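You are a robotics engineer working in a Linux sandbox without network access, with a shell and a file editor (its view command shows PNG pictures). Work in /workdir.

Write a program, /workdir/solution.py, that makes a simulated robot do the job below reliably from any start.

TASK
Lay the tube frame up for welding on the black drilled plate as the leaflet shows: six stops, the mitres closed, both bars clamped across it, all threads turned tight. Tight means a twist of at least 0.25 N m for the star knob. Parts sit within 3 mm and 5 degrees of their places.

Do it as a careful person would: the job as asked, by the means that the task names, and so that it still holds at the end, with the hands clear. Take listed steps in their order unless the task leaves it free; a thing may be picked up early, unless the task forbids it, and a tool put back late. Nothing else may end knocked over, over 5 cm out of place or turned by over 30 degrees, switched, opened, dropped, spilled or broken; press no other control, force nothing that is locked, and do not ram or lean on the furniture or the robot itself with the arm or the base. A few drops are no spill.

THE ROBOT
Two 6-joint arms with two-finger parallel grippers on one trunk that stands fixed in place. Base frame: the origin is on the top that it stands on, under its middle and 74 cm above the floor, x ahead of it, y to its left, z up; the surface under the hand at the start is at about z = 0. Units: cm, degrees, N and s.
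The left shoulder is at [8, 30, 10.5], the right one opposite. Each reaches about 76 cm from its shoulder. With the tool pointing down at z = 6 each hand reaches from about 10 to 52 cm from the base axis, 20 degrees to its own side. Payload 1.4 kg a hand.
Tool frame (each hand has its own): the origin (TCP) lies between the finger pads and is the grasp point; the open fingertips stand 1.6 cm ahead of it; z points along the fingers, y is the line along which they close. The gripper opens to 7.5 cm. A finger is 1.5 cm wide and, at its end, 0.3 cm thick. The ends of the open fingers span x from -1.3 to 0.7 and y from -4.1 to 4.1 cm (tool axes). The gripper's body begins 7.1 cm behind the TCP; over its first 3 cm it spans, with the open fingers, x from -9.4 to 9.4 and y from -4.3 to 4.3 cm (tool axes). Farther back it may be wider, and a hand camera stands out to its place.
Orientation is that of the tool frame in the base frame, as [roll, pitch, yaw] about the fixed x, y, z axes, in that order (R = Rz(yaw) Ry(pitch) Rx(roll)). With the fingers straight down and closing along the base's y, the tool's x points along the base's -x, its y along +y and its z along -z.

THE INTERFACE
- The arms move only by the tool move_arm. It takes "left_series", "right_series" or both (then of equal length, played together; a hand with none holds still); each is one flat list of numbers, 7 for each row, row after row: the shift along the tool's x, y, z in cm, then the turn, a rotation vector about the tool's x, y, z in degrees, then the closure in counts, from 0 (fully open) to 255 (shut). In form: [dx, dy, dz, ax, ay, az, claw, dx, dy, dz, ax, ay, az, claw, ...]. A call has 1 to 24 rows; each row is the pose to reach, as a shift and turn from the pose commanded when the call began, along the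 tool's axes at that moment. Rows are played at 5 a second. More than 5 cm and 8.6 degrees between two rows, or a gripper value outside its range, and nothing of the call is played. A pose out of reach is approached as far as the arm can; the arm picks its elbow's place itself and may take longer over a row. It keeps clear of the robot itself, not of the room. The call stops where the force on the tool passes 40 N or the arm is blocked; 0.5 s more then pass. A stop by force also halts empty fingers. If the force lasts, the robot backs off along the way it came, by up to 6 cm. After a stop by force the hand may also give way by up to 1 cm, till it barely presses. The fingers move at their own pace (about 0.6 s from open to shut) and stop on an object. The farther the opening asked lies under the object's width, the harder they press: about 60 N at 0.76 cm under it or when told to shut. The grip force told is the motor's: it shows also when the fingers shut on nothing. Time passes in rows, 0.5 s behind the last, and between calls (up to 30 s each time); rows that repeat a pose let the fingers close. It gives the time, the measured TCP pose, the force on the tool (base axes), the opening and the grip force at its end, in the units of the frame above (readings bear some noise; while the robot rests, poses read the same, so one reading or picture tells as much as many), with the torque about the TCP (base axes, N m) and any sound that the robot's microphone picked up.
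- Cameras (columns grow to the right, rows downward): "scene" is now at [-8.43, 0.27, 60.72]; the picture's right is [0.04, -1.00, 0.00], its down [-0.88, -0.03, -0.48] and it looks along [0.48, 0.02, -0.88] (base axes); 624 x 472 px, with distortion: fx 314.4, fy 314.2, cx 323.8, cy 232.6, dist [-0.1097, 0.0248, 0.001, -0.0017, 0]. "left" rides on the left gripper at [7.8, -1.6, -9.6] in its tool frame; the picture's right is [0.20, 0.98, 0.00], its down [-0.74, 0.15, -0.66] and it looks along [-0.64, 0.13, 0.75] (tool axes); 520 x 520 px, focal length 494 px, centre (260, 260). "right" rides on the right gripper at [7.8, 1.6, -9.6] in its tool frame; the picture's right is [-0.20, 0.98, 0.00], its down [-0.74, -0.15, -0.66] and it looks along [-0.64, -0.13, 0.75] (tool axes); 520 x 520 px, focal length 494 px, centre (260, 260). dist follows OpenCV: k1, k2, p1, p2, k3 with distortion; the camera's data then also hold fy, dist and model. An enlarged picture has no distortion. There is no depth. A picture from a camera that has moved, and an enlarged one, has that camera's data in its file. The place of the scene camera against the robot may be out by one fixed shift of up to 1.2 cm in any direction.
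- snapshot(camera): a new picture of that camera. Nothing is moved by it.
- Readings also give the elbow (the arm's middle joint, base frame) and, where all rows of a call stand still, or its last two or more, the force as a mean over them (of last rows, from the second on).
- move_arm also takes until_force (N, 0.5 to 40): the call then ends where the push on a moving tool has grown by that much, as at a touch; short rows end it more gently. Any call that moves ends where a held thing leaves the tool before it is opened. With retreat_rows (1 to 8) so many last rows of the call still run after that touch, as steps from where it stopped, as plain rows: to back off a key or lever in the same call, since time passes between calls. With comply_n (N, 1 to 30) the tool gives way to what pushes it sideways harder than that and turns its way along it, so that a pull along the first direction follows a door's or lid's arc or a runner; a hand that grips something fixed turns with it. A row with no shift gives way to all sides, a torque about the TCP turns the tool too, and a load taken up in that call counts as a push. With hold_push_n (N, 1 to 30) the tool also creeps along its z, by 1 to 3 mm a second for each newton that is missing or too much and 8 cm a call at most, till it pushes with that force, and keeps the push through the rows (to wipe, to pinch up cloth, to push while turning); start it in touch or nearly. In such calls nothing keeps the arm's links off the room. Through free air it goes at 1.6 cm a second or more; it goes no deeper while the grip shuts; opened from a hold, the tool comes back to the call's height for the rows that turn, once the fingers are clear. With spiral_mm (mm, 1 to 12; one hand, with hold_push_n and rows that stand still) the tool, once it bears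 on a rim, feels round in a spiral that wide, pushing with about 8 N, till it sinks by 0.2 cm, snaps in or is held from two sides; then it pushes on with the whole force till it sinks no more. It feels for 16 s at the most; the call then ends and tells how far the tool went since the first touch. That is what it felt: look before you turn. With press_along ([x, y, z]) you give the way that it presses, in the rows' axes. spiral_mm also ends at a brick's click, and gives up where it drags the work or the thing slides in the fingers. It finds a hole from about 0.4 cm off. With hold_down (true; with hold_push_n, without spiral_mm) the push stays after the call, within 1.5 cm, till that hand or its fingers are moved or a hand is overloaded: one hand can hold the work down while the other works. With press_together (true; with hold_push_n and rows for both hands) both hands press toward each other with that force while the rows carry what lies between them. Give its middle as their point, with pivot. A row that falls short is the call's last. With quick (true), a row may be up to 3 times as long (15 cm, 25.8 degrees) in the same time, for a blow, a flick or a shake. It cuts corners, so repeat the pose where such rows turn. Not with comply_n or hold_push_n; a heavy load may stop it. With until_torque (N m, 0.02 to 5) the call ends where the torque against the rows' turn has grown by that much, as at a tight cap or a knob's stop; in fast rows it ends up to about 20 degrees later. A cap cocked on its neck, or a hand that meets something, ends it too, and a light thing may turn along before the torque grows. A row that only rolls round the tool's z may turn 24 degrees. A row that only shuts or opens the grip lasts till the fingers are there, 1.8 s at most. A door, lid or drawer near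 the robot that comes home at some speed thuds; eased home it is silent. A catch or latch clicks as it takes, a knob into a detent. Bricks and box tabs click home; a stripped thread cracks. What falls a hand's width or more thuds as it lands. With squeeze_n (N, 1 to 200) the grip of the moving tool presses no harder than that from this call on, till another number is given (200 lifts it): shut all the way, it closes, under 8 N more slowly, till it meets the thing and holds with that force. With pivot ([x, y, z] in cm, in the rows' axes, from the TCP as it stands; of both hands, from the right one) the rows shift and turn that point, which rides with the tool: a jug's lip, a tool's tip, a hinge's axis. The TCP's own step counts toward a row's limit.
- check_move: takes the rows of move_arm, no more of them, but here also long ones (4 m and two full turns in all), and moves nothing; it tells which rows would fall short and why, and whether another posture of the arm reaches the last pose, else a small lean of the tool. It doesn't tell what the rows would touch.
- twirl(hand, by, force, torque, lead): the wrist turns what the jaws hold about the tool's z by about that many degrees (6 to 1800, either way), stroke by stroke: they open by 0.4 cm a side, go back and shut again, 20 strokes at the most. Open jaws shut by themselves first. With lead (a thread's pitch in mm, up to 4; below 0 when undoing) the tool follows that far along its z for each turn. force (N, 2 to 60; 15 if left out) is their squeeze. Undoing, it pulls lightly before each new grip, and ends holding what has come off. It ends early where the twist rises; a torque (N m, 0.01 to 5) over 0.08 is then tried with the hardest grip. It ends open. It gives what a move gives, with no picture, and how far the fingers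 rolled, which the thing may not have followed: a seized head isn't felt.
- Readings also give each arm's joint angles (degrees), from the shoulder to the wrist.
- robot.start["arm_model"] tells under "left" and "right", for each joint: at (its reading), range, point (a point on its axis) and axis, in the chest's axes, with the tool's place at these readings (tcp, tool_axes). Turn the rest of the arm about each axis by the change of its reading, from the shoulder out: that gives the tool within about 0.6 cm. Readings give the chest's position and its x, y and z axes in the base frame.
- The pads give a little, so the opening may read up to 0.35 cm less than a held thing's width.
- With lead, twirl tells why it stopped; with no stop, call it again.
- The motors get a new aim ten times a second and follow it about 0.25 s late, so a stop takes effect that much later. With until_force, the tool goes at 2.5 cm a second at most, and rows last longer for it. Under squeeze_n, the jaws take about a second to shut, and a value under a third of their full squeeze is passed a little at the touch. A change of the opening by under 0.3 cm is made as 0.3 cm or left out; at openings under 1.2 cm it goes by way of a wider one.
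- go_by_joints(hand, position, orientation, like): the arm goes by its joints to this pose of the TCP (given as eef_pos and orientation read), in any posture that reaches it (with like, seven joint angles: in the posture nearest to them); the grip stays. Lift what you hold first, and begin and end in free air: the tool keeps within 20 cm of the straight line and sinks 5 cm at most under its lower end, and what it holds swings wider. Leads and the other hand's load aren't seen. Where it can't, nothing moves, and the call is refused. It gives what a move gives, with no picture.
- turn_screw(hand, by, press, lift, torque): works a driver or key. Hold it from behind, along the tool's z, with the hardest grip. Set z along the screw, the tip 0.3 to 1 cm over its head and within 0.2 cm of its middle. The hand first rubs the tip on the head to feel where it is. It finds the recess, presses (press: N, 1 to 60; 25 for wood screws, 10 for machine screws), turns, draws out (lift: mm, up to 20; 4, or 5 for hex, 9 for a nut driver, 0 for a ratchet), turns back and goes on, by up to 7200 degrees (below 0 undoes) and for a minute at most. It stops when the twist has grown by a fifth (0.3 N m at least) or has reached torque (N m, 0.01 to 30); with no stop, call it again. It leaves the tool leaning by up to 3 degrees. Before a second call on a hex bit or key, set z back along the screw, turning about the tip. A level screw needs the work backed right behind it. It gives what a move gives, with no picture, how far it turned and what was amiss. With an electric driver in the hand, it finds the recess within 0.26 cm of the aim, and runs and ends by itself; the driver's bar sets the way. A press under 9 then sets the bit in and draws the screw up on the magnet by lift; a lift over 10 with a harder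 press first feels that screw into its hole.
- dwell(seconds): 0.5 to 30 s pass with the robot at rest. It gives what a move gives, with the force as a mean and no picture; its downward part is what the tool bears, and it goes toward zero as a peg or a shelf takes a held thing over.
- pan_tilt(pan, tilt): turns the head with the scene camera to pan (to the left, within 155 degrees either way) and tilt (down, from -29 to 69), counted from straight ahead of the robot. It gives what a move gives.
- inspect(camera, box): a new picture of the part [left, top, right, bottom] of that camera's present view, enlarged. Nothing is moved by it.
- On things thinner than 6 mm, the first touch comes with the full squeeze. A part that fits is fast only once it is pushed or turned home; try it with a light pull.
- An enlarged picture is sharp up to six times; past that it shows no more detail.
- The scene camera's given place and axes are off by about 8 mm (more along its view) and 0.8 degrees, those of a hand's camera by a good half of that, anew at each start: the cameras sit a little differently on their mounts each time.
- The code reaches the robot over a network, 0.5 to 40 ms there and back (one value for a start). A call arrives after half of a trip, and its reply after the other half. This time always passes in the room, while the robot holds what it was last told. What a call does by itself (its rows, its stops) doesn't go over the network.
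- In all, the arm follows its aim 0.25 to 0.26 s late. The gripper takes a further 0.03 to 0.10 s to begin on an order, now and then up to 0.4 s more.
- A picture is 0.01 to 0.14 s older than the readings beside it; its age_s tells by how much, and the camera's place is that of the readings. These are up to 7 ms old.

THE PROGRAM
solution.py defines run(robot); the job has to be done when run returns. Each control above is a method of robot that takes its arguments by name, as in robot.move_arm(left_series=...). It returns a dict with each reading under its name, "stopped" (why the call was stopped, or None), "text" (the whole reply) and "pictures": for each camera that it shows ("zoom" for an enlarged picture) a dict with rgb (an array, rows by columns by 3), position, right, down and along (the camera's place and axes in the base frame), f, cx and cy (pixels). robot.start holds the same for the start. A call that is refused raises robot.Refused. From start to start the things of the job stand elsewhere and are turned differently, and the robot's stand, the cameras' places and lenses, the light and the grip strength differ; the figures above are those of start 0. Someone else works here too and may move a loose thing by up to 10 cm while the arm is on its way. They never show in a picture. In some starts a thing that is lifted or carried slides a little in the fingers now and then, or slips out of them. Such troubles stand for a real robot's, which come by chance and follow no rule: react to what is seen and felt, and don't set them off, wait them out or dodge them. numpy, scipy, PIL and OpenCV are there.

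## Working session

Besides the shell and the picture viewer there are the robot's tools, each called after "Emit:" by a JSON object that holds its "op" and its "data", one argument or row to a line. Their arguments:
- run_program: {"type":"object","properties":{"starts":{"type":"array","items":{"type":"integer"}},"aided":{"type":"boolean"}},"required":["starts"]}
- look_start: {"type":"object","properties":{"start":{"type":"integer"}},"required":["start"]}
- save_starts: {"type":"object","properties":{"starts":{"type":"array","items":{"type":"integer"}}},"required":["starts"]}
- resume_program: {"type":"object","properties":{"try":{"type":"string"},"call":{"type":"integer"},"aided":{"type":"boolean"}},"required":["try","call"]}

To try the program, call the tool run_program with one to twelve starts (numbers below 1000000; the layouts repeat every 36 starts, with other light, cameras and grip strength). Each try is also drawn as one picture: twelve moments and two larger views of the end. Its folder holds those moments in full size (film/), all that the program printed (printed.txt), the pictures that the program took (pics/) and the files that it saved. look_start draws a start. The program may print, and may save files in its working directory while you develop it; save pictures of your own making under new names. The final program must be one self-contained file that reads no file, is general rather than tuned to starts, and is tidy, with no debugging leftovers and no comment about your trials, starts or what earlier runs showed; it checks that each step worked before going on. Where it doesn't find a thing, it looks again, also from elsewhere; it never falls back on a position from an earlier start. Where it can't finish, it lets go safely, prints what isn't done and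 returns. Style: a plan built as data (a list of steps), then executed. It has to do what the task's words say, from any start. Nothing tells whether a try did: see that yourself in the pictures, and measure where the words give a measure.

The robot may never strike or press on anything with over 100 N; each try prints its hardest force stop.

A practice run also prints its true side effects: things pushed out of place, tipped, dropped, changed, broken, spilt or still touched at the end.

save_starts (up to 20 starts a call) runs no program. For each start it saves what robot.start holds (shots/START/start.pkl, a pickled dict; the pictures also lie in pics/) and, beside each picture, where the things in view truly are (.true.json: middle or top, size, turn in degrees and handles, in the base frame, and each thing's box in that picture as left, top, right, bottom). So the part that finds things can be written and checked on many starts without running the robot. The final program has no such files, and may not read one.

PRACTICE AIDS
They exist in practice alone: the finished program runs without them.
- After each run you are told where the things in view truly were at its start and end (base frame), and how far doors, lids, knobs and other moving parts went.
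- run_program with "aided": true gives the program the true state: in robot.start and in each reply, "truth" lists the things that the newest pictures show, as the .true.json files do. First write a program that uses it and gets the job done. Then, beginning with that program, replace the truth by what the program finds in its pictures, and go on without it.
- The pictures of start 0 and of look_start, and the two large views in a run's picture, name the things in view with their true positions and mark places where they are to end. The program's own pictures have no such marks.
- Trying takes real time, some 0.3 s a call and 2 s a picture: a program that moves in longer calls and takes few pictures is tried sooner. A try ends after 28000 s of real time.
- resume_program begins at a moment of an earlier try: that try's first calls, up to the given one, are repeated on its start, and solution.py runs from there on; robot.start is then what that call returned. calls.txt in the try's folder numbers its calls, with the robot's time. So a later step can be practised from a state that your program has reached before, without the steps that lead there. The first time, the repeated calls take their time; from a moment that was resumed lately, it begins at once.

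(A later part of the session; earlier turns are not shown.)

```bash
cd /workdir/dev; sed -n 281,560p parts/i_skills*
```

```text
        for span in zip(radii, radii[1:]):
            if height_over(arm, goal) < level - 0.65 or height_over(arm, goal) < rim - 0.3:
                return touch_down(arm, goal)
            circle(arm, shifted(goal, (rim - 0.55) * Z), span)
            trace("feel", (arm.tool - goal)[:3, 3], arm.reply[arm.side + "_force"])
        rise(arm, 1.5)
    raise Setback(f"the {arm.held.kind.name} does not go into its place")


def settle(bench, arm, slot, goal, within):
    """Sets the held beam down over again till its miss along, across and in heading is within these."""
    bias, level = np.zeros(6), np.array([1, 1, 0, 0, 0, 1])
    for _ in range(6):
        aim = nudge_about(slot, bias) @ goal
        arm.stroke(off(slot, height=0.1) @ aim, Z, [off(slot, height=-0.25) @ aim], 0.3)
        goal = aim_at(bench, arm, slot)
        miss = step_of(inverse(slot) @ arm.tool @ inverse(goal) @ slot)
        trace("settle", miss)
        if (np.abs(miss[level > 0]) < within).all():
            break
        bias -= 0.6 * miss * level
    if height_over(arm, goal) > 0.5:
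        raise Setback(f"something lies under the {arm.held.kind.name}")


def work_in(arm, slot, goal):
    """Slides the held short tube to a pose with a dying sway, by which it finds the middle between two mitres."""
    bias = np.zeros(2)
    for sway in np.linspace(0.25, 0.0, 7):
        arm.follow(arm.joints_near(np.array([off(slot, bias[0] + sway * way, bias[1], -0.1) @ goal for way in (1, 1, -1, -1, 0)])))
        miss = ((goal - arm.tool)[:3, 3] @ slot[:3, :3])[:2]
        trace("work", miss, bias)
        if norm(miss) < 0.05:
            break
        bias += np.clip(miss * (0.4, 0.9), -0.15, 0.15)


def put_by(bench, carry):
    """Sets a part down on the table, where it rights itself if it hangs askew."""
    arm = carry.arm
    goal = aim_at(bench, arm, carry.slot)
    if gap(goal, carry.release)[1] > 12:
        goal = carry.release
    arm.stroke(shifted(goal, 2.5 * Z), Z, [shifted(goal, -0.3 * Z)])
    if height_over(arm, goal) > 0.6:
        arm.slide(shifted(goal, -1.2 * Z), 0.3)


def seat_stop(bench, carry):
    feel_in(bench, carry.arm, carry.slot, PIN_SHANK)


def lay_long_tube(bench, carry):
    arm, slot = carry.arm, carry.slot
    inside = off(slot, inward=0.2, height=STOP_HEIGHT - 1.2)
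    goal = approach(bench, arm, slot, [off(slot, inward=0.35, height=STOP_HEIGHT + 0.4), inside])
    if height_over(arm, inside @ goal) > 0.7:
        raise Setback("the long tube does not go down between the stops")
    true_long_tube(bench, arm, slot, goal)


def true_long_tube(bench, arm, slot, goal):
    """Midway between the plate's ends, and out against the stops."""
    outward = off(slot, inward=-0.13)
    settle(bench, arm, outward @ slot, outward @ goal, (0.08, 0.07, 0.6))


def lay_short_tube(bench, carry):
    """Against its stop with one end dipped, along to that mitre, the other end down, and in till the mitres close."""
    arm, slot = carry.arm, carry.slot
    rooms = {end: joint_room(arm.joints_at(off(slot, height=3.5, dip=DIP * end) @ carry.release)) for end in (-1, 1)}
    end = max(rooms, key=rooms.get)
    route = [off(slot, along * end, inward, height, DIP * end)
             for along, inward, height in ((-0.5, 0.3, 3.7), (-0.5, 0.15, 2.85), (-0.4, -0.35, 2.55), (0.35, -0.35, 2.5))]
    for force in (0.6, 2.4, 4.2):
        goal = approach(bench, arm, slot, route)
        press(arm, off(slot, 0.45 * end, -0.35, 2.5, DIP * end) @ goal, end * slot[:3, 0], force)
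        arm.push = np.minimum(1, 0.6 / (norm(arm.push) + 1e-6)) * arm.push
        arm.follow(arm.line([route[-1] @ goal, *(off(slot, 0.45 * end, -0.35, height) @ goal for height in (1.4, 0.5))], 0.3))
        arm.push = np.zeros(3)
        trace("level", (arm.tool - goal)[:3, 3], step_of(inverse(goal) @ arm.tool)[3:], arm.reply[arm.side + "_force"])
        if height_over(arm, goal) < 1.25:
            break
        rise(arm, 2.5)
    else:
        raise Setback("the short tube does not go down between its stop and the mitres")
    touch_down(arm, off(slot, inward=-0.1) @ goal)
    work_in(arm, slot, off(slot, inward=0.16) @ aim_at(bench, arm, slot))


def lay_bar(bench, carry):
    feel_in(bench, carry.arm, carry.slot, STUD_TOP - TUBE_TOP)


def true_bar(bench, arm, slot, goal):
    settle(bench, arm, slot, goal, (0.2, 0.2, 1.5))


def start_knob(bench, carry):
    """Sets the knob on its stud and turns it on, till it stays there against a light pull."""
    arm, slot = carry.arm, carry.slot
    for _ in range(3):
        goal = approach(bench, arm, slot, [off(slot, height=1.5), off(slot, height=0.5)])
        path = winding_path(arm, shifted(goal, 0.6 * Z), slot[:3, 3])
        if len(path) < 7:
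            raise Setback(f"the {arm.side} hand has no room to turn the star knob")
        arm.follow(path[1:], until_torque=WINDING_TORQUE)
        before = arm.tool
        arm.slide(shifted(before, 0.9 * Z), 0.3)
        trace("pull", len(path), height_over(arm, before), (before - goal)[:3, 3], arm.reply[arm.side + "_force"])
        if height_over(arm, before) < 0.5:
            arm.slide(before, 0.3)
            return
        rise(arm, 1.5)
        hover(bench, arm, carry.release, (HOVER,))
    raise Setback("the star knob does not take the thread")


SETTERS = {PIN: seat_stop, LONG_TUBE: lay_long_tube, SHORT_TUBE: lay_short_tube, BAR: lay_bar, KNOB: start_knob}


def let_go(bench, arm):
    """Opens the fingers and draws them off; gives the part as it is believed to lie."""
    part, width = Part(arm.held.kind, arm.tool @ arm.held.frame), width_of(arm.held)
    arm.held = bench.carry = None
    bench.loose.append(part)
    arm.relax()
    arm.set_fingers(width + 2 * RELEASE_GAP)
    rise(arm, 6.0, 0.7)
    return part


def set_down(bench, arm):
    """Lowers the held part where it is, till it bears on something, and lets go."""
    for _ in range(40):
        goal = shifted(arm.tool, -Z)
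        arm.slide(goal, 0.5)
        if height_over(arm, goal) > 0.6:
            break
    let_go(bench, arm)


def offset_from(part, slot):
    """Shifts and turns of a part from its slot, in the slot's axes."""
    return step_of(inverse(slot) @ motion(part.kind, slot, part.frame) @ slot)


def measure(part, slot, views):
    """The part fitted as one that has gone into its slot: a beam lies level there, a round part stands on its axis."""
    along, across, height, _, _, yaw = offset_from(part, slot)
    if part.kind.oblong:
        trials = [fit_part(Part(part.kind, slot @ flat_pose(along + shift, across, 0, yaw)), views, (0.3, 0.3, 0.02, 0.1, 0.1, 2))
                  for shift in (0, -0.45, 0.45)]
        return max(trials, key=lambda found: found.support + 0.03 * (found is trials[0]))
    spread = (0.05, 0.05, 0.4, 0.5, 0.5, 10 if part.kind is KNOB else 0.1)
    return max((fit_part(trial, views, spread) for level in (0, max(height, 0.4))
                for trial in spins_of(Part(part.kind, slot @ pose(level * Z)))), key=lambda found: found.support)


def is_seated(part, slot):
    """Whether a part has gone into its slot, if perhaps askew."""
    offset = np.abs(offset_from(part, slot))
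    limits = (0.9, 0.9, 0.3, 4, 4, 12) if part.kind.oblong else (0.3, 0.3, 1.4 if part.kind is KNOB else 0.35, 5, 5, 180)
    return part.support > 0.45 and (offset < limits).all()


def leave_in(bench, arm, number):
    """Lets go of a part in its slot and checks that it lies there; what is in doubt is left for the next survey."""
    part = let_go(bench, arm)
    slot = SLOTS[part.kind][number]
    views = [bench.sight_plate(arm, without=[part])] + (head_views(bench, part) if part.kind.oblong else [])
    found = measure(part, slot, views)
    trace("measure", found, *views, offset_from(found, slot))
    bench.loose.remove(part)
    bench.placed[part.kind, number] = found if is_seated(found, slot) else part
    if not is_seated(found, slot):
        raise Setback(f"the {part.kind.name} is not seen to lie where it was put")


def deliver(bench, carry):
    """Takes the held part to where a carry ends, and leaves it there."""
    arm = carry.arm
    bench.failures.append(carry.release)
    hover(bench, arm, carry.release, (6, HOVER))
    (SETTERS[carry.part.kind] if on_plate(carry.slot[:3, 3]) else put_by)(bench, carry)
    bench.failures.pop()
    if carry.number is None:
        let_go(bench, arm).frame = carry.slot
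        bench.failures.append(carry.slot)
    else:
        leave_in(bench, arm, carry.number)


def regrip(bench, kind, number):
    """Takes hold of a part that lies in its slot; gives the arm."""
    part = bench.placed[kind, number]
    carry = min((carry_of(arm, part, pick, pick) for arm, pick in picks_of(bench, part).items()), key=lambda carry: carry.cost)
    if np.isinf(carry.cost):
        raise Setback(f"the {kind.name} cannot be gripped where it lies")
    grip(bench, carry)
    return carry.arm


# ---------------------------------------------------------------- tightening

WINDING_HEIGHT = BAR_TOP + 3.1
WINDING_OPENING = 6.5
WINDING_TORQUE = 0.3
TIGHT_TORQUE = 0.55


def winding_stroke(bench, arm, stud):
    """The longest stroke in which the hand can turn a knob on this stud: its first pose and its postures."""
    tools = np.array([tool_pose((*stud, WINDING_HEIGHT), yaw) for yaw in np.arange(0, 360, WINDING_STEP)])
    strokes = [(np.eye(4), np.zeros((0, 6)))]
    for tool in tools[joint_room(arm.joints_near(raised(tools, HOVER))) > 0]:
        path = winding_path(arm, tool, tool[:3, 3])
        if len(path):
            strokes.append((tool, path[np.minimum.accumulate(arm.clearances(path, bench.fixtures[-3:]).min(1)) > 1.0]))
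    return max(strokes, key=lambda stroke: len(stroke[1]) - stroke[1][:, 3].max(initial=70) / 10)


def holds_twist(arm, path):
    """Turns on in small steps till the soft wrist trails by as much as the wanted twist bends it."""
    for goal in [posture for pair in zip(path[:6], path[1:]) for posture in np.linspace(*pair, 4)[1:]]:
        arm.follow([goal])
        twist = step_of(inverse(forward(arm.side, arm.posture)) @ forward(arm.side, goal))[5] / SOFTNESS[5]
        trace("twist", twist, arm.reply[arm.side + "_moment"][2])
        if twist > TIGHT_TORQUE and arm.reply[arm.side + "_moment"][2] > TIGHT_TORQUE:
            return True
    return False


def tighten(bench, number):
    """Winds a started knob down, stroke by stroke, till it is tight."""
    knob = bench.placed[KNOB, number]
    strokes = {arm: winding_stroke(bench, arm, STUDS[number]) for arm in bench.arms.values()}
    arm = max(strokes, key=lambda arm: (len(strokes[arm][1]), -norm(apply(bench.base, arm_foot(arm.side))[:2] - STUDS[number])))
    (tool, path), stiff = strokes[arm], False
    if len(path) < 5:
        raise Setback("no hand has room to turn the star knob")
    bench.use(arm)
    arm.set_fingers(WINDING_OPENING)
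    hover(bench, arm, tool, (HOVER,))
    bench.sight_plate(arm)
    arm.stroke(shifted(tool, 2.0 * Z), Z, [tool])
    path = winding_path(arm, tool, tool[:3, 3])[:len(path)]
    for _ in range(math.ceil(10 * 360 / WINDING_STEP / len(path))):
        arm.set_fingers(0.0, 3)
        check_grip(arm, centred(knob, arm.tool))
        if stiff and holds_twist(arm, path):
            bench.tight.add(number)
            break
        stiff = not stiff and not arm.follow(path[1:], until_torque=WINDING_TORQUE)
        trace("wind", len(path), stiff, arm.tool[:3, 3], arm.reply[arm.side + "_moment"][2])
        arm.set_fingers(WINDING_OPENING, 2)
        arm.follow(path[:np.abs(path - arm.q).sum(1).argmin() + 1:3][::-1], quick=True)
    arm.relax()
    arm.set_fingers(WINDING_OPENING)
    rise(arm, 6.0, 0.7)
    if number not in bench.tight:
        bench.loose.append(bench.placed.pop((KNOB, number)))
        raise Setback("the star knob turns without getting tight")
    knob.frame = SLOTS[KNOB][number]
```

```bash
cd /workdir/dev; cat parts/j_plan*
```

```text
# ---------------------------------------------------------------- the steps

MOST_SETBACKS = 30
CLOSED_GAP = 0.12


def seen_from_head(bench, key):
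    """A placed part as enlarged scene pictures show it now."""
    part = bench.placed[key]
    views = head_views(bench, part)
    found = measure(part, SLOTS[key[0]][key[1]], views)
    trace("head", found, *views, offset_from(found, SLOTS[key[0]][key[1]]))
    return found


def covered(bench, kind):
    """Whether a part lies on top of those of this kind."""
    return kind.oblong and any(other is KNOB or other is BAR and kind is not BAR for other, _ in bench.placed)


def survey(bench):
    """With both arms out of the way, checks what has been placed and finds all that lies loose."""
    bench.use(None)
    view = bench.head.panorama()
    bench.head.register(view, FINE_DOUBT)
    for key in [key for key in bench.placed if key[0] is not KNOB or key[1] not in bench.tight]:
        found = seen_from_head(bench, key)
        if is_seated(found, SLOTS[key[0]][key[1]]):
            bench.placed[key] = found
        elif found.seen > 0.3 and not covered(bench, key[0]):
            del bench.placed[key]
    bench.take_stock(view)
    for part in [part for part in bench.loose if part.kind in SLOTS]:
        for number, slot in enumerate(SLOTS[part.kind]):
            if is_seated(part, slot):
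                bench.loose.remove(part)
                bench.placed[part.kind, number] = part


def calibrate(bench, side):
    bench.calibrate(bench.arms[side])


def find_all(bench):
    if bench.missing():
        bench.search(list(KIT) + [BLOCK])


def lay_all(bench, kind):
    """Brings every part of a kind into a slot, by way of a spot between where one grip cannot do it."""
    for _ in range(4 * KIT[kind] + 20):
        if all((kind, number) in bench.placed for number in range(KIT[kind])):
            return
        if not bench.carry and not any(part.kind is kind for part in bench.loose):
            bench.search([kind])
        carry = plan_carry(bench, kind) or plan_clearing(bench, kind)
        if not carry:
            drag_out(bench, kind)
            survey(bench)
            continue
        trace("carry", kind.name, carry.arm.side, carry.number, carry.cost, carry.part.frame[:3, 3], carry.slot[:3, 3],
              carry.arm.joints_at(carry.grasp).round(), carry.arm.joints_at(carry.release).round(), carry.opening)
        if not bench.carry:
            try:
                grip(bench, carry)
            except Barred:
                continue
            rise(carry.arm, 6.0)
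        deliver(bench, carry)
        checkpoint(bench, kind.name)
    raise Setback(f"a {kind.name} does not get to its place")


def true_up(bench, kind, setter, within):
    """Sets right each beam whose miss along, across or in heading is beyond these."""
    for number, slot in 2 * list(enumerate(SLOTS[kind])):
        if not covered(bench, kind) and (np.abs(offset_from(bench.placed[kind, number], slot)[[0, 1, 5]]) > within).any():
            arm = regrip(bench, kind, number)
            setter(bench, arm, slot, aim_at(bench, arm, slot))
            leave_in(bench, arm, number)


def mitre_gap(bench, slot, end):
    """Width of the dark line in the mitre at one end of a short tube's slot."""
    corner = slot @ flat_pose(7.45 * end, 0, 2.5, -45 if end > 0 else 45)
    view = bench.head.zoom(corner[:3, 3], 4)
    profile = np.median(sample(view.grey, view.project(apply(corner, level_grid((-1, -0.8), (1, 0.8), 0, 50)))), 0)
    steel = min(np.median(profile[:15]), np.median(profile[-15:]))
    return ramp(1 - profile / steel, 0.1, 0.5).sum() / 50


def between_mitres(bench, part, behind, ahead):
    """A short tube shifted along itself to where it leaves these gaps to the long tubes, which hide its ends."""
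    tubes = [planes for (kind, _), other in bench.placed.items() if kind is LONG_TUBE for planes in other.solids]
    first, second = distance_to(tubes, apply(part.frame, [(7.45 * end, 0, 1.25) for end in (-1, 1)]))
    return Part(part.kind, part.frame @ pose(X * (behind - ahead - first + second) / math.sqrt(2)), part.support)


def close_mitres(bench):
    """Slides each short tube toward whichever of its mitres gapes, as far as its place allows."""
    for number, slot in 2 * list(enumerate(SLOTS[SHORT_TUBE])) * (not covered(bench, SHORT_TUBE)):
        bench.use(None)
        behind, ahead = (mitre_gap(bench, slot, end) for end in (-1, 1))
        bench.placed[SHORT_TUBE, number] = between_mitres(bench, seen_from_head(bench, (SHORT_TUBE, number)), behind, ahead)
        now = offset_from(bench.placed[SHORT_TUBE, number], slot)[:2]
        wanted = now + np.array([ahead - behind, ahead + behind]) / math.sqrt(2) + (0, 0.03)
        wanted *= min(1.0, 0.24 / norm(wanted))
        trace("mitres", number, behind, ahead, now, wanted)
        if max(behind, ahead) > CLOSED_GAP and norm(wanted - now) > 0.07 or norm(now) > 0.29:
            arm = regrip(bench, SHORT_TUBE, number)
            work_in(arm, slot, off(slot, *wanted) @ aim_at(bench, arm, slot))
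            leave_in(bench, arm, number)
    checkpoint(bench, "mitres")


def tighten_all(bench):
    for number in range(KIT[KNOB]):
        if number not in bench.tight:
            tighten(bench, number)


def check_work(bench):
    """With the hands clear, looks at every placed part once more; gives up on one that is off its place and clamped."""
    bench.use(None)
    for kind, number in bench.placed:
        found, slot = seen_from_head(bench, (kind, number)), SLOTS[kind][number]
        offset = offset_from(found, slot)
        if found.seen > 0.3 and not is_seated(found, slot) and not covered(bench, kind) and not bench.tight:
            raise Setback(f"a {kind.name} has left its place")
        if found.seen > 0.3 and (found.support < 0.45 or norm(offset[:3]) > 0.35 or norm(offset[3:]) > 5) and bench.tight:
            print(f"Not done: {kind.name} {number + 1} seems to be off its place.")


# ---------------------------------------------------------------- the plan


@dataclass
class Step:
    aim: str
    action: callable
    arguments: tuple = ()


PLAN = [
    Step("look over the bench", survey),
    Step("learn the left arm's errors", calibrate, ("left",)),
    Step("learn the right arm's errors", calibrate, ("right",)),
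    Step("find what the head does not see", find_all),
    Step("set the six stops", lay_all, (PIN,)),
    Step("lay the long tubes", lay_all, (LONG_TUBE,)),
    Step("true up the long tubes", true_up, (LONG_TUBE, true_long_tube, (0.14, 0.25, 1.2))),
    Step("lay the short tubes", lay_all, (SHORT_TUBE,)),
    Step("close the mitres", close_mitres),
    Step("check the frame", check_work),
    Step("lay the bars across", lay_all, (BAR,)),
    Step("square the bars", true_up, (BAR, true_bar, (0.3, 0.3, 2.5))),
    Step("start the star knobs", lay_all, (KNOB,)),
    Step("tighten the star knobs", tighten_all),
    Step("check the work", check_work),
]


def first_open(bench, reached):
    """The step to go on with: an earlier one, if a part that it placed has left its slot or may have been pushed."""
    for index, step in enumerate(PLAN[:reached + 1]):
        if step.action is lay_all and sum(kind in step.arguments for kind, _ in bench.placed) < KIT[step.arguments[0]]:
            return index - (PLAN[index - 1].action is true_up and not bench.carry)
    return reached


def free_hands(bench):
    """Takes the strain off both arms, opens fingers that hold nothing and lifts the hands off the work."""
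    for arm in bench.arms.values():
        arm.relax()
        if arm.held and not holds(arm, arm.held):
            arm.held = bench.carry = None
        if not arm.held and arm.claw == 255:
            arm.set_fingers(min(arm.opening + 1.5, FULL_OPENING))
        if arm.tool[2, 3] < 13:
            with suppress(Barred):
                rise(arm, 5.0)


def recover(bench):
    """After a setback: looks round anew, unless a part is still well held."""
    free_hands(bench)
    if bench.carry:
        bench.carry.setbacks += 1
    else:
        survey(bench)


def stand_down(bench):
    """Puts by whatever is still held, on the spot if nothing else will do, and parks the arms."""
    for _ in range(3):
        try:
            free_hands(bench)
            if bench.carry:
                carry = bench.carry
                picks = {carry.arm: pick_reach(bench, carry.arm, carry.part)}
                relay = carry.setbacks < 4 and plan_relay(bench, carry.part, picks, {(carry.arm, 0): picks[carry.arm]})
                carry.setbacks = 4
                deliver(bench, relay) if relay else set_down(bench, carry.arm)
            return bench.use(None)
        except (Setback, bench.robot.Refused) as trouble:
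            print(f"While letting go: {trouble}")


def execute(bench, index=0):
    """Works through the plan; gives the steps that are left undone."""
    setbacks, troubled = 0, False
    while index < len(PLAN) and setbacks < MOST_SETBACKS:
        try:
            if troubled:
                recover(bench)
                index, troubled = first_open(bench, index), False
                checkpoint(bench, f"recovered, step {index}")
            trace("STEP", index, PLAN[index].aim, bench.arms["left"].reply["t"], bench.arms["right"].reply["t"])
            PLAN[index].action(bench, *PLAN[index].arguments)
            index += 1
            checkpoint(bench, f"step {index} next")
        except (Setback, bench.robot.Refused) as trouble:
            print(f"While trying to {PLAN[index].aim}: {trouble}")
            trace("SETBACK", trouble)
            setbacks, troubled = setbacks + 1, True
    return PLAN[index:]


def run(robot):
    try:
        bench = Bench(robot)
    except Setback as trouble:
        print(f"Nothing is done: {trouble}.")
        return
    undone = execute(bench)
    stand_down(bench)
    for step in undone:
        print(f"Not done: {step.aim}.")
```

```bash
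cd /workdir/dev; cat parts/f_arm*
```

```text
# ---------------------------------------------------------------- an arm
# The readings come from the motors. Where the tool truly is follows from them by a model with these errors: the
# foot's pose (6), the joints' zeros (6), the camera's seat (6), the joints' give under load (6) and their play (6).

ERROR_SPREAD = np.array([1.2, 1.2, 1, 0.7, 0.7, 1, 0.01, 0.7, 0.9, 2, 2, 2.5, 0.3, 0.3, 0.6, 0.35, 0.35, 0.35,
                         0.01, 0.03, 0.06, 0.1, 0.15, 0.01, 0.04, 0.02, 0.02, 0.02, 0.03, 0.03])
GIVE = np.array([0, 0.06, 0.18, 0.3, 0.5, 0])
PLAY = np.array([0.13, 0.03, 0.02, 0.02, 0.05, 0.05])
FRICTION = np.array([0.17, 0.65, 0.5, 0.42, 0.35, 0.33])
SOFTNESS = np.array([0.72, 0.72, 0.72, 5.7, 5.7, 5.7])
NO_LOAD = np.zeros(6)
RUN_UP = 1.2
SHORT = "fell short"
PARKED = np.array([146.0, 40.0, 30.0, 60.0, 0.0, 0.0])
CAMERA_AXES = np.array([(0.2025, 0.979, 0), (-0.738, 0.153, -0.657), (-0.6435, 0.133, 0.754)]).T
HAND_BALLS = np.array([(-1, 3.8, -5.3, 2.6), (-1, 0, -5.3, 2.6), (-1, -3.8, -5.3, 2.6), (-5.6, 3.8, -7.8, 2.5),
                       (-5.6, -3.8, -7.8, 2.5), (4.9, -1.9, -10.8, 2.0), (7.4, -1.6, -11.3, 2.2), (0, 0, 0.5, 0.3)])
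LINK_BALLS = [np.array([(2.6, 0, 2.7, 4.9), (1.6, 0, 6.8, 4.8), (2.5, 0, 10, 4.2)]),
              np.array([(2.7, 0, 3.4, 3.0), (1.3, 0, 8.1, 2.5), (1.1, 0, 11.8, 3.0), (0.5, 0, 16, 3.5), (0, 0, 21, 4.0)])]
LINK_SKINS = [skin_of(corners, 2.5) for corners in LINK_SLABS]
LINK_SKINS[1] = LINK_SKINS[1][LINK_SKINS[1][:, 2] > 12]


class Setback(Exception):
    """A step has not worked out this time."""


class Barred(Setback):
    """The hand cannot go on as it was meant to, but nothing has been disturbed."""


def camera_seat(side):
    mirror = np.array([1, SIDES[side], 1])
    axes = CAMERA_AXES * mirror[:, None] * (SIDES[side], 1, 1)
    return pose((7.8, -1.6, -9.6) * mirror, Rotation.from_matrix(axes).as_matrix())


@lru_cache(None)
def hand_skin(opening, spacing):
    slabs = hand_slabs(opening)
    return np.vstack([skin_of(corners, spacing if k < 2 else 2.0) for k, corners in enumerate(slabs)])


def carried(frames, points):
    """The points as each of the frames carries them."""
    return points @ np.swapaxes(frames[..., :3, :3], -1, -2) + frames[..., None, :3, 3]


class Arm:
    """Moves one arm by poses in the plate's frame; held is the part in its fingers, placed in the tool frame."""

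    def __init__(self, robot, side, base):
        self.robot, self.side, self.base = robot, side, base
        self.errors, self.certainty = np.zeros(len(ERROR_SPREAD)), np.diag(ERROR_SPREAD ** -2.0)
        self.sightings = []
        self.way, self.trim, self.push = np.zeros(6), np.zeros(6), np.zeros(3)
        self.held, self.claw, self.aim, self.adrift, self.other = None, 0, None, False, None
        self.note(robot.start)

    def note(self, reply):
        """Takes the joint angles that agree best with a reply's rounded angles and its pose."""
        self.reply, sign = reply, SIDES[self.side]
        self.opening = reply[self.side + "_opening"]
        pan, shoulder, _, elbow, wrist, swing, roll = reply[self.side + "_joint angles"]
        told = np.array([-sign * pan, shoulder, elbow, wrist, sign * (swing - 90), sign * roll])
        rotation = Rotation.from_euler("xyz", reply[self.side + "_orientation"], degrees=True).as_matrix()
        back = inverse(pose(reply[self.side + "_eef_pos"], rotation))
        misses = step_of(back @ forward(self.side, told + np.eye(7, 6, -1) * 0.01)) / np.repeat([0.012, 0.045], 3)
        slope = (misses[1:] - misses[0]).T / 0.01
        self.q = told - np.linalg.solve(slope.T @ slope + np.eye(6) / 0.035 ** 2, slope.T @ misses[0])
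        return reply

    @property
    def load(self):
        """The held part's middle, and its weight together with what the room pushes back."""
        centre, mass = (self.held.middle, self.held.kind.mass) if self.held else (0 * Z, 0.0)
        return np.append(centre, mass * GRAVITY - self.push @ self.base[:3, :3])

    @property
    def posture(self):
        """The readings without the play that the joints have taken up."""
        return self.q - (PLAY + self.errors[24:]) * self.way

    def foot(self, errors):
        return self.base @ nudge_about(pose(arm_foot(self.side)), errors)

    def bend(self, q, way, load, errors):
        """What the joints truly stand beyond their readings."""
        return errors[6:12] + (GIVE + errors[18:24]) * joint_loads(self.side, q, load) - (PLAY + errors[24:]) * way

    def true_links(self, q):
        return [self.foot(self.errors) @ frame
                for frame in links(self.side, q + self.bend(q, self.way, self.load, self.errors))]

    def camera_at(self, q, way, load, errors):
        tool = self.foot(errors) @ forward(self.side, q + self.bend(q, way, load, errors))
        return tool @ camera_seat(self.side) @ nudge(errors[12:18])

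    @property
    def tool(self):
        return self.true_links(self.q)[-1]

    @property
    def camera(self):
        return self.camera_at(self.q, self.way, self.load, self.errors)

    def joints_at(self, tools):
        """The postures at which the tool stands in these poses."""
        true = joints_for(self.side, inverse(self.foot(self.errors)) @ tools)
        return true - self.bend(true - self.errors[6:12], 0, self.load, self.errors)

    def joints_near(self, tools, room=0.5, leans=(2, -2, 4, -4, 7, -7, 10, -10, 14, -14)):
        """The same, but where the reach ends the tool leans about its TCP, by the first angle that leaves that room."""
        postures = self.joints_at(tools)
        axes = np.cross(unit((tools[:, :3, 3] - apply(self.base, arm_foot(self.side))) * (1, 1, 0)), Z)
        for lean in leans:
            short = np.flatnonzero(joint_room(postures) < room)
            if len(short):
                leaned = tools[short]
                leaned[:, :3, :3] = Rotation.from_rotvec(axes[short] * math.radians(lean)).as_matrix() @ leaned[:, :3, :3]
                leaned = self.joints_at(leaned)
                better = joint_room(leaned) >= room
                postures[short[better]] = leaned[better]
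        return postures

    @property
    def parked(self):
        return PARKED * (SIDES[self.side], 1, 1, 1, 1, 1)

    @property
    def is_parked(self):
        return np.abs(self.q - self.parked).max() < 4

    def solids(self, q=None):
        frames = self.true_links(self.q if q is None else q)
        pieces = [(frames[-1], corners) for corners in hand_slabs(self.opening)] + list(zip(frames, LINK_SLABS))
        return [moved(solid(corners), frame) for frame, corners in pieces]

    def look(self, screens):
        view = View(self.robot.snapshot(camera=self.side)["pictures"][self.side])
        view.frame = self.camera
        view.screens = screens + self.solids()[:2]
        return view

    def learn(self, view, anchor):
        """Fits the errors anew, with one more view whose camera has been found from the plate's holes."""
        doubt = inverse(view.certainty)[:6, :6] + np.diag(np.repeat([0.03, 0.07], 3) ** 2)
        self.sightings.append((self.q, self.way, self.load, pose(anchor), view.frame, np.linalg.cholesky(inverse(doubt)).T))
        q, way, load, pivot, frame, weight = (np.array(column) for column in zip(*self.sightings))
        back, ahead = inverse(pivot), inverse(frame) @ pivot

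        def residual(errors):
            return np.einsum("nij,nj->ni", weight, step_of(back @ self.camera_at(q, way, load, errors) @ ahead)).ravel()

        for scale in (30, 5, 1) if len(q) < 12 else (1,):
            self.errors, self.certainty = solve(residual, self.errors, ERROR_SPREAD * scale ** 0.5, scale, 4)
        self.misfits = np.linalg.norm(residual(self.errors).reshape(-1, 6), axis=1)

    # ------------------------------------------------------------ moving

    def rejoin(self):
        """Makes the commanded pose known, which a call that ended by itself leaves open."""
        self.aim = forward(self.side, self.q)
        angles = Rotation.from_matrix(self.aim[:3, :3]).as_euler("xyz", degrees=True)
        try:
            self.note(self.robot.go_by_joints(hand=self.side, position=self.aim[:3, 3].tolist(), orientation=angles.tolist(),
                                              like=list(self.reply[self.side + "_joint angles"])))
            self.adrift = False
        except self.robot.Refused:
            self.adrift = True

    def send(self, steps, **options):
        """Plays rows that are counted from the commanded pose; gives why they were cut short, if they were.

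        An arm that sags far counts as blocked too, but then the reply names nothing that it is on.
        """
        rows = np.column_stack([np.reshape(steps, (-1, 6)), np.full(len(steps), self.claw)])
        before = self.q
        reply = self.note(self.robot.move_arm(**{self.side + "_series": rows.ravel().tolist()}, **options))
        stopped = SHORT if re.search("out of reach|was blocked;", reply["text"]) else reply["stopped"]
        if stopped:
            self.aim = None
            self.other.aim = None if reply["stopped"] else self.other.aim
            self.way = np.where(np.abs(self.q - before) > 0.1, np.sign(self.q - before), self.way)
        elif self.aim is not None:
            self.aim = self.aim @ nudge(rows[-1])
        return stopped

    def play(self, orders, retries=2, **options):
        """Commands these joint angles in turn; says whether it came to their end, which only until_torque may prevent.

        Where a row falls a little short, it goes on with the next.
        """
        if self.aim is None:
            self.rejoin()
        orders = np.vstack([joints_for(self.side, self.aim), np.clip(orders, JOINT_LOW - 1.5, JOINT_HIGH + 1.5)])
        tools = forward(self.side, orders)
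        steps = np.linalg.norm(step_of(inverse(tools[:-1]) @ tools[1:]).reshape(-1, 2, 3), axis=2)
        counts = (steps / (4.4, 7.8) / (3 if options.get("quick") else 1)).max(1).astype(int) + 1
        orders = np.vstack([np.linspace(start, end, count + 1)[1:] for start, end, count in zip(orders, orders[1:], counts)])
        tools, played = forward(self.side, orders[:24]), 24
        stopped = self.send(step_of(inverse(self.aim) @ tools), **options)
        if stopped == SHORT:
            misses = np.linalg.norm((tools - forward(self.side, self.q))[:, :3, 3], axis=1)
            row = re.search(r"(?:can:|stopped in) row (\d+)|$", self.reply["text"])[1]
            played = 24 if misses[-1] < 1.8 else int(row or len(tools))
            if misses[-1] >= 1.8 and (misses[played - 1] > 2.5 or not retries):
                raise Barred(f"the {self.side} hand cannot get to a pose on its way")
        elif stopped and "torque" in stopped and "until_torque" in options:
            return False
        elif stopped:
            raise Setback(f"the {self.side} arm was stopped: {stopped}")
        return len(orders) <= played or self.play(orders[played:], max(retries - bool(stopped), 0), **options)

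    def follow(self, path, **options):
        """Takes the joints along a path of postures, each led by its friction, its play and its sag under the load."""
        path, ways, last = np.array(path), [], self.posture
        for q in path:
            moving = np.abs(q - last) > 0.1
            self.way, last = np.where(moving, np.sign(q - last), self.way), np.where(moving, q, last)
            ways.append(self.way)
        sag = SOFTNESS * torques_of(links(self.side, path), 6, self.load[:3], self.load[3:])
        return self.play(path + self.trim - sag + (FRICTION + PLAY + self.errors[24:]) * ways, **options)

    def swing(self, goal):
        """Goes straight by the joints."""
        if self.adrift:
            self.rejoin()
        self.trim = np.zeros(6)
        fine = forward(self.side, np.linspace(self.q, goal, 41))
        steps = step_of(inverse(fine[:-1]) @ fine[1:]) / np.repeat([3.2, 6.5], 3)
        count = math.ceil(40 * np.linalg.norm(steps.reshape(-1, 3), axis=1).max())
        self.follow(np.linspace(self.posture, goal, max(count, 1) + 1)[1:])

    def line(self, poses, stride):
        """Postures along straight lines from the first of the poses through the others."""
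        tools = []
        for start, goal in zip(poses, poses[1:]):
            distance, angle = gap(start, goal)
            count = max(1, math.ceil(distance / stride), math.ceil(angle / 5))
            tools += [between(start, goal, (k + 1) / count) for k in range(count)]
        path = self.joints_near(np.array(tools))
        if joint_room(path).min() < -1:
            raise Setback(f"a pose is out of the {self.side} arm's reach")
        return path

    def slide(self, goal, stride=1.0):
        self.follow(self.line([self.tool, goal], stride))

    def stroke(self, mark, up=Z, onward=(), stride=0.4):
        """Comes down through the pose mark, and on through others, with every joint under way so that none sticks."""
        start = shifted(mark, RUN_UP * up)
        before, run_up = self.line([self.tool, start], 1.5), self.line([start, mark], 0.3)
        way = np.where(np.abs(run_up[-1] - run_up[-2]) > 0.03, np.sign(run_up[-1] - run_up[-2]), 1)
        aside = -way * np.maximum(0, 0.9 - way * (run_up[-1] - before[-1]))
        self.follow([*before + aside * np.linspace(0, 1, len(before) + 1)[1:, None], before[-1] + aside,
                     *run_up + aside * np.linspace(1, 0, len(run_up) + 1)[1:, None],
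                     *(self.line([mark, *onward], stride) if onward else [])])

    def allows(self, path):
        """Whether the robot's guard against meeting itself lets the arm go to the end of a path."""
        if self.aim is None:
            self.rejoin()
        rows = np.column_stack([step_of(inverse(self.aim) @ forward(self.side, path)), np.full(len(path), self.claw)])
        return "would meet" not in self.robot.check_move(**{self.side + "_series": rows.ravel().tolist()})["text"]

    def take_up(self, goal):
        """Notes by how much the joints have missed a pose in free air, for the next moves at this place."""
        self.trim += np.clip(0.7 * (self.joints_near(goal[None])[0] - self.posture), -0.8, 0.8)

    def relax(self):
        """Tells the joints to be where they are, so that the hand presses on nothing."""
        self.push = np.zeros(3)
        self.play([self.q] * 2)

    def set_fingers(self, opening, rows=4, **options):
        self.claw = round(255 * (1 - opening / FULL_OPENING))
        self.send(np.zeros((rows, 6)), **options)

    # ------------------------------------------------------------ finding a way

    def own_room(self, path):
        """For each posture, how far the hand and its load are from where the arm would meet itself."""
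        frames, balls = links(self.side, path), HAND_BALLS * (1, SIDES[self.side], 1, 1)
        if self.held:
            balls = np.vstack([balls, np.insert(apply(self.held.frame, self.held.kind.skin), 3, 1.0, 1)])
        hand = carried(frames[-1], balls[:, :3])[:, :, None]
        return np.min([(np.linalg.norm(hand - carried(frame, own[:, :3])[:, None], axis=3) - balls[:, 3:] - own[:, 3]).min((1, 2))
                       for frame, own in zip(frames, LINK_BALLS)], 0)

    def clearances(self, path, solids, opening=None):
        """For each posture, its distance from each of the solids and, last, from the arm itself."""
        if len(path) > 60:
            return in_batches(lambda postures: self.clearances(postures, solids, opening), path, 60)
        frames = self.true_links(path)
        skin = hand_skin(round(opening or self.opening, 1), 1.2)
        if self.held:
            skin = np.vstack([skin, apply(self.held.frame, self.held.kind.skin)])
        points = np.concatenate([carried(frames[-1], skin)] + [carried(frames[k], LINK_SKINS[k]) for k in (1, 2, 3)], 1)
        return np.stack([distance_to([planes], points).min(1) for planes in solids] + [self.own_room(path) - 1.0], 1)

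    def find_way(self, goal, solids, margin, count):
        """Postures that lead to the goal, if so many random ones yield a way; at either end the margin may narrow."""
        ends = np.array([self.q, goal])
        room, tools = self.clearances(ends, solids), forward(self.side, ends)

        def free(path):
            steps = step_of(inverse(tools)[:, None] @ forward(self.side, path))
            away = np.linalg.norm(steps[..., :3], axis=2) + 0.1 * np.linalg.norm(steps[..., 3:], axis=2)
            needed = np.minimum(margin, (room[:, None] - 0.3 + 0.12 * away[..., None]).min(0))
            return (self.clearances(path, solids) > needed).all(1)

        def passable(first, second):
            count = 3 + int(np.abs((second - first) * JOINT_WEIGHTS).sum() / 3)
            path = np.linspace(first, second, count)[1:-1]
            return free(path[::4]).all() and free(path).all()

        if passable(*ends):
            return [goal]
        dice = np.random.default_rng(count)
        nodes = np.vstack([ends + (0, -rise, -rise * fold, 0, 0, 0) for rise in (8, 18, 32) for fold in (-0.7, 0, 0.7)]
                          + [(pan, *posture, 0, roll) for pan in ends[:, 0] for roll in ends[:, 5] for posture in TUCKS]
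                          + [ends[0] + dice.random((count, 6)) * (goal - self.q) + dice.normal(0, 1, (count, 6)) * SCATTER])
        nodes = nodes[joint_room(nodes) > 0]
        nodes = np.vstack([ends, nodes[free(nodes)]])
        lengths = np.linalg.norm((nodes[:, None] - nodes) * JOINT_WEIGHTS, axis=2) + 6
        lengths[0, 1] = lengths[1, 0] = np.inf
        checked = set()
        for _ in range(2 * count):
            total, before = dijkstra(lengths, indices=1, return_predecessors=True)
            if np.isinf(total[0]):
                break
            route = [0]
            while route[-1] != 1:
                route.append(before[route[-1]])
            for a, b in zip(route, route[1:]):
                if (a, b) not in checked and not passable(nodes[a], nodes[b]):
                    lengths[a, b] = lengths[b, a] = np.inf
                    break
                checked.add((a, b))
            else:
                return list(nodes[route[1:]])
        return []


JOINT_WEIGHTS = np.array([1, 1, 0.8, 0.5, 0.5, 0.3])
SCATTER = np.array([15, 22, 22, 22, 15, 25])
TUCKS = [(-20, 105, 60), (-40, 110, 70), (-10, 75, 70), (10, 55, 70), (-30, 70, 80), (-45, 130, 80), (0, 40, 60)]
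```

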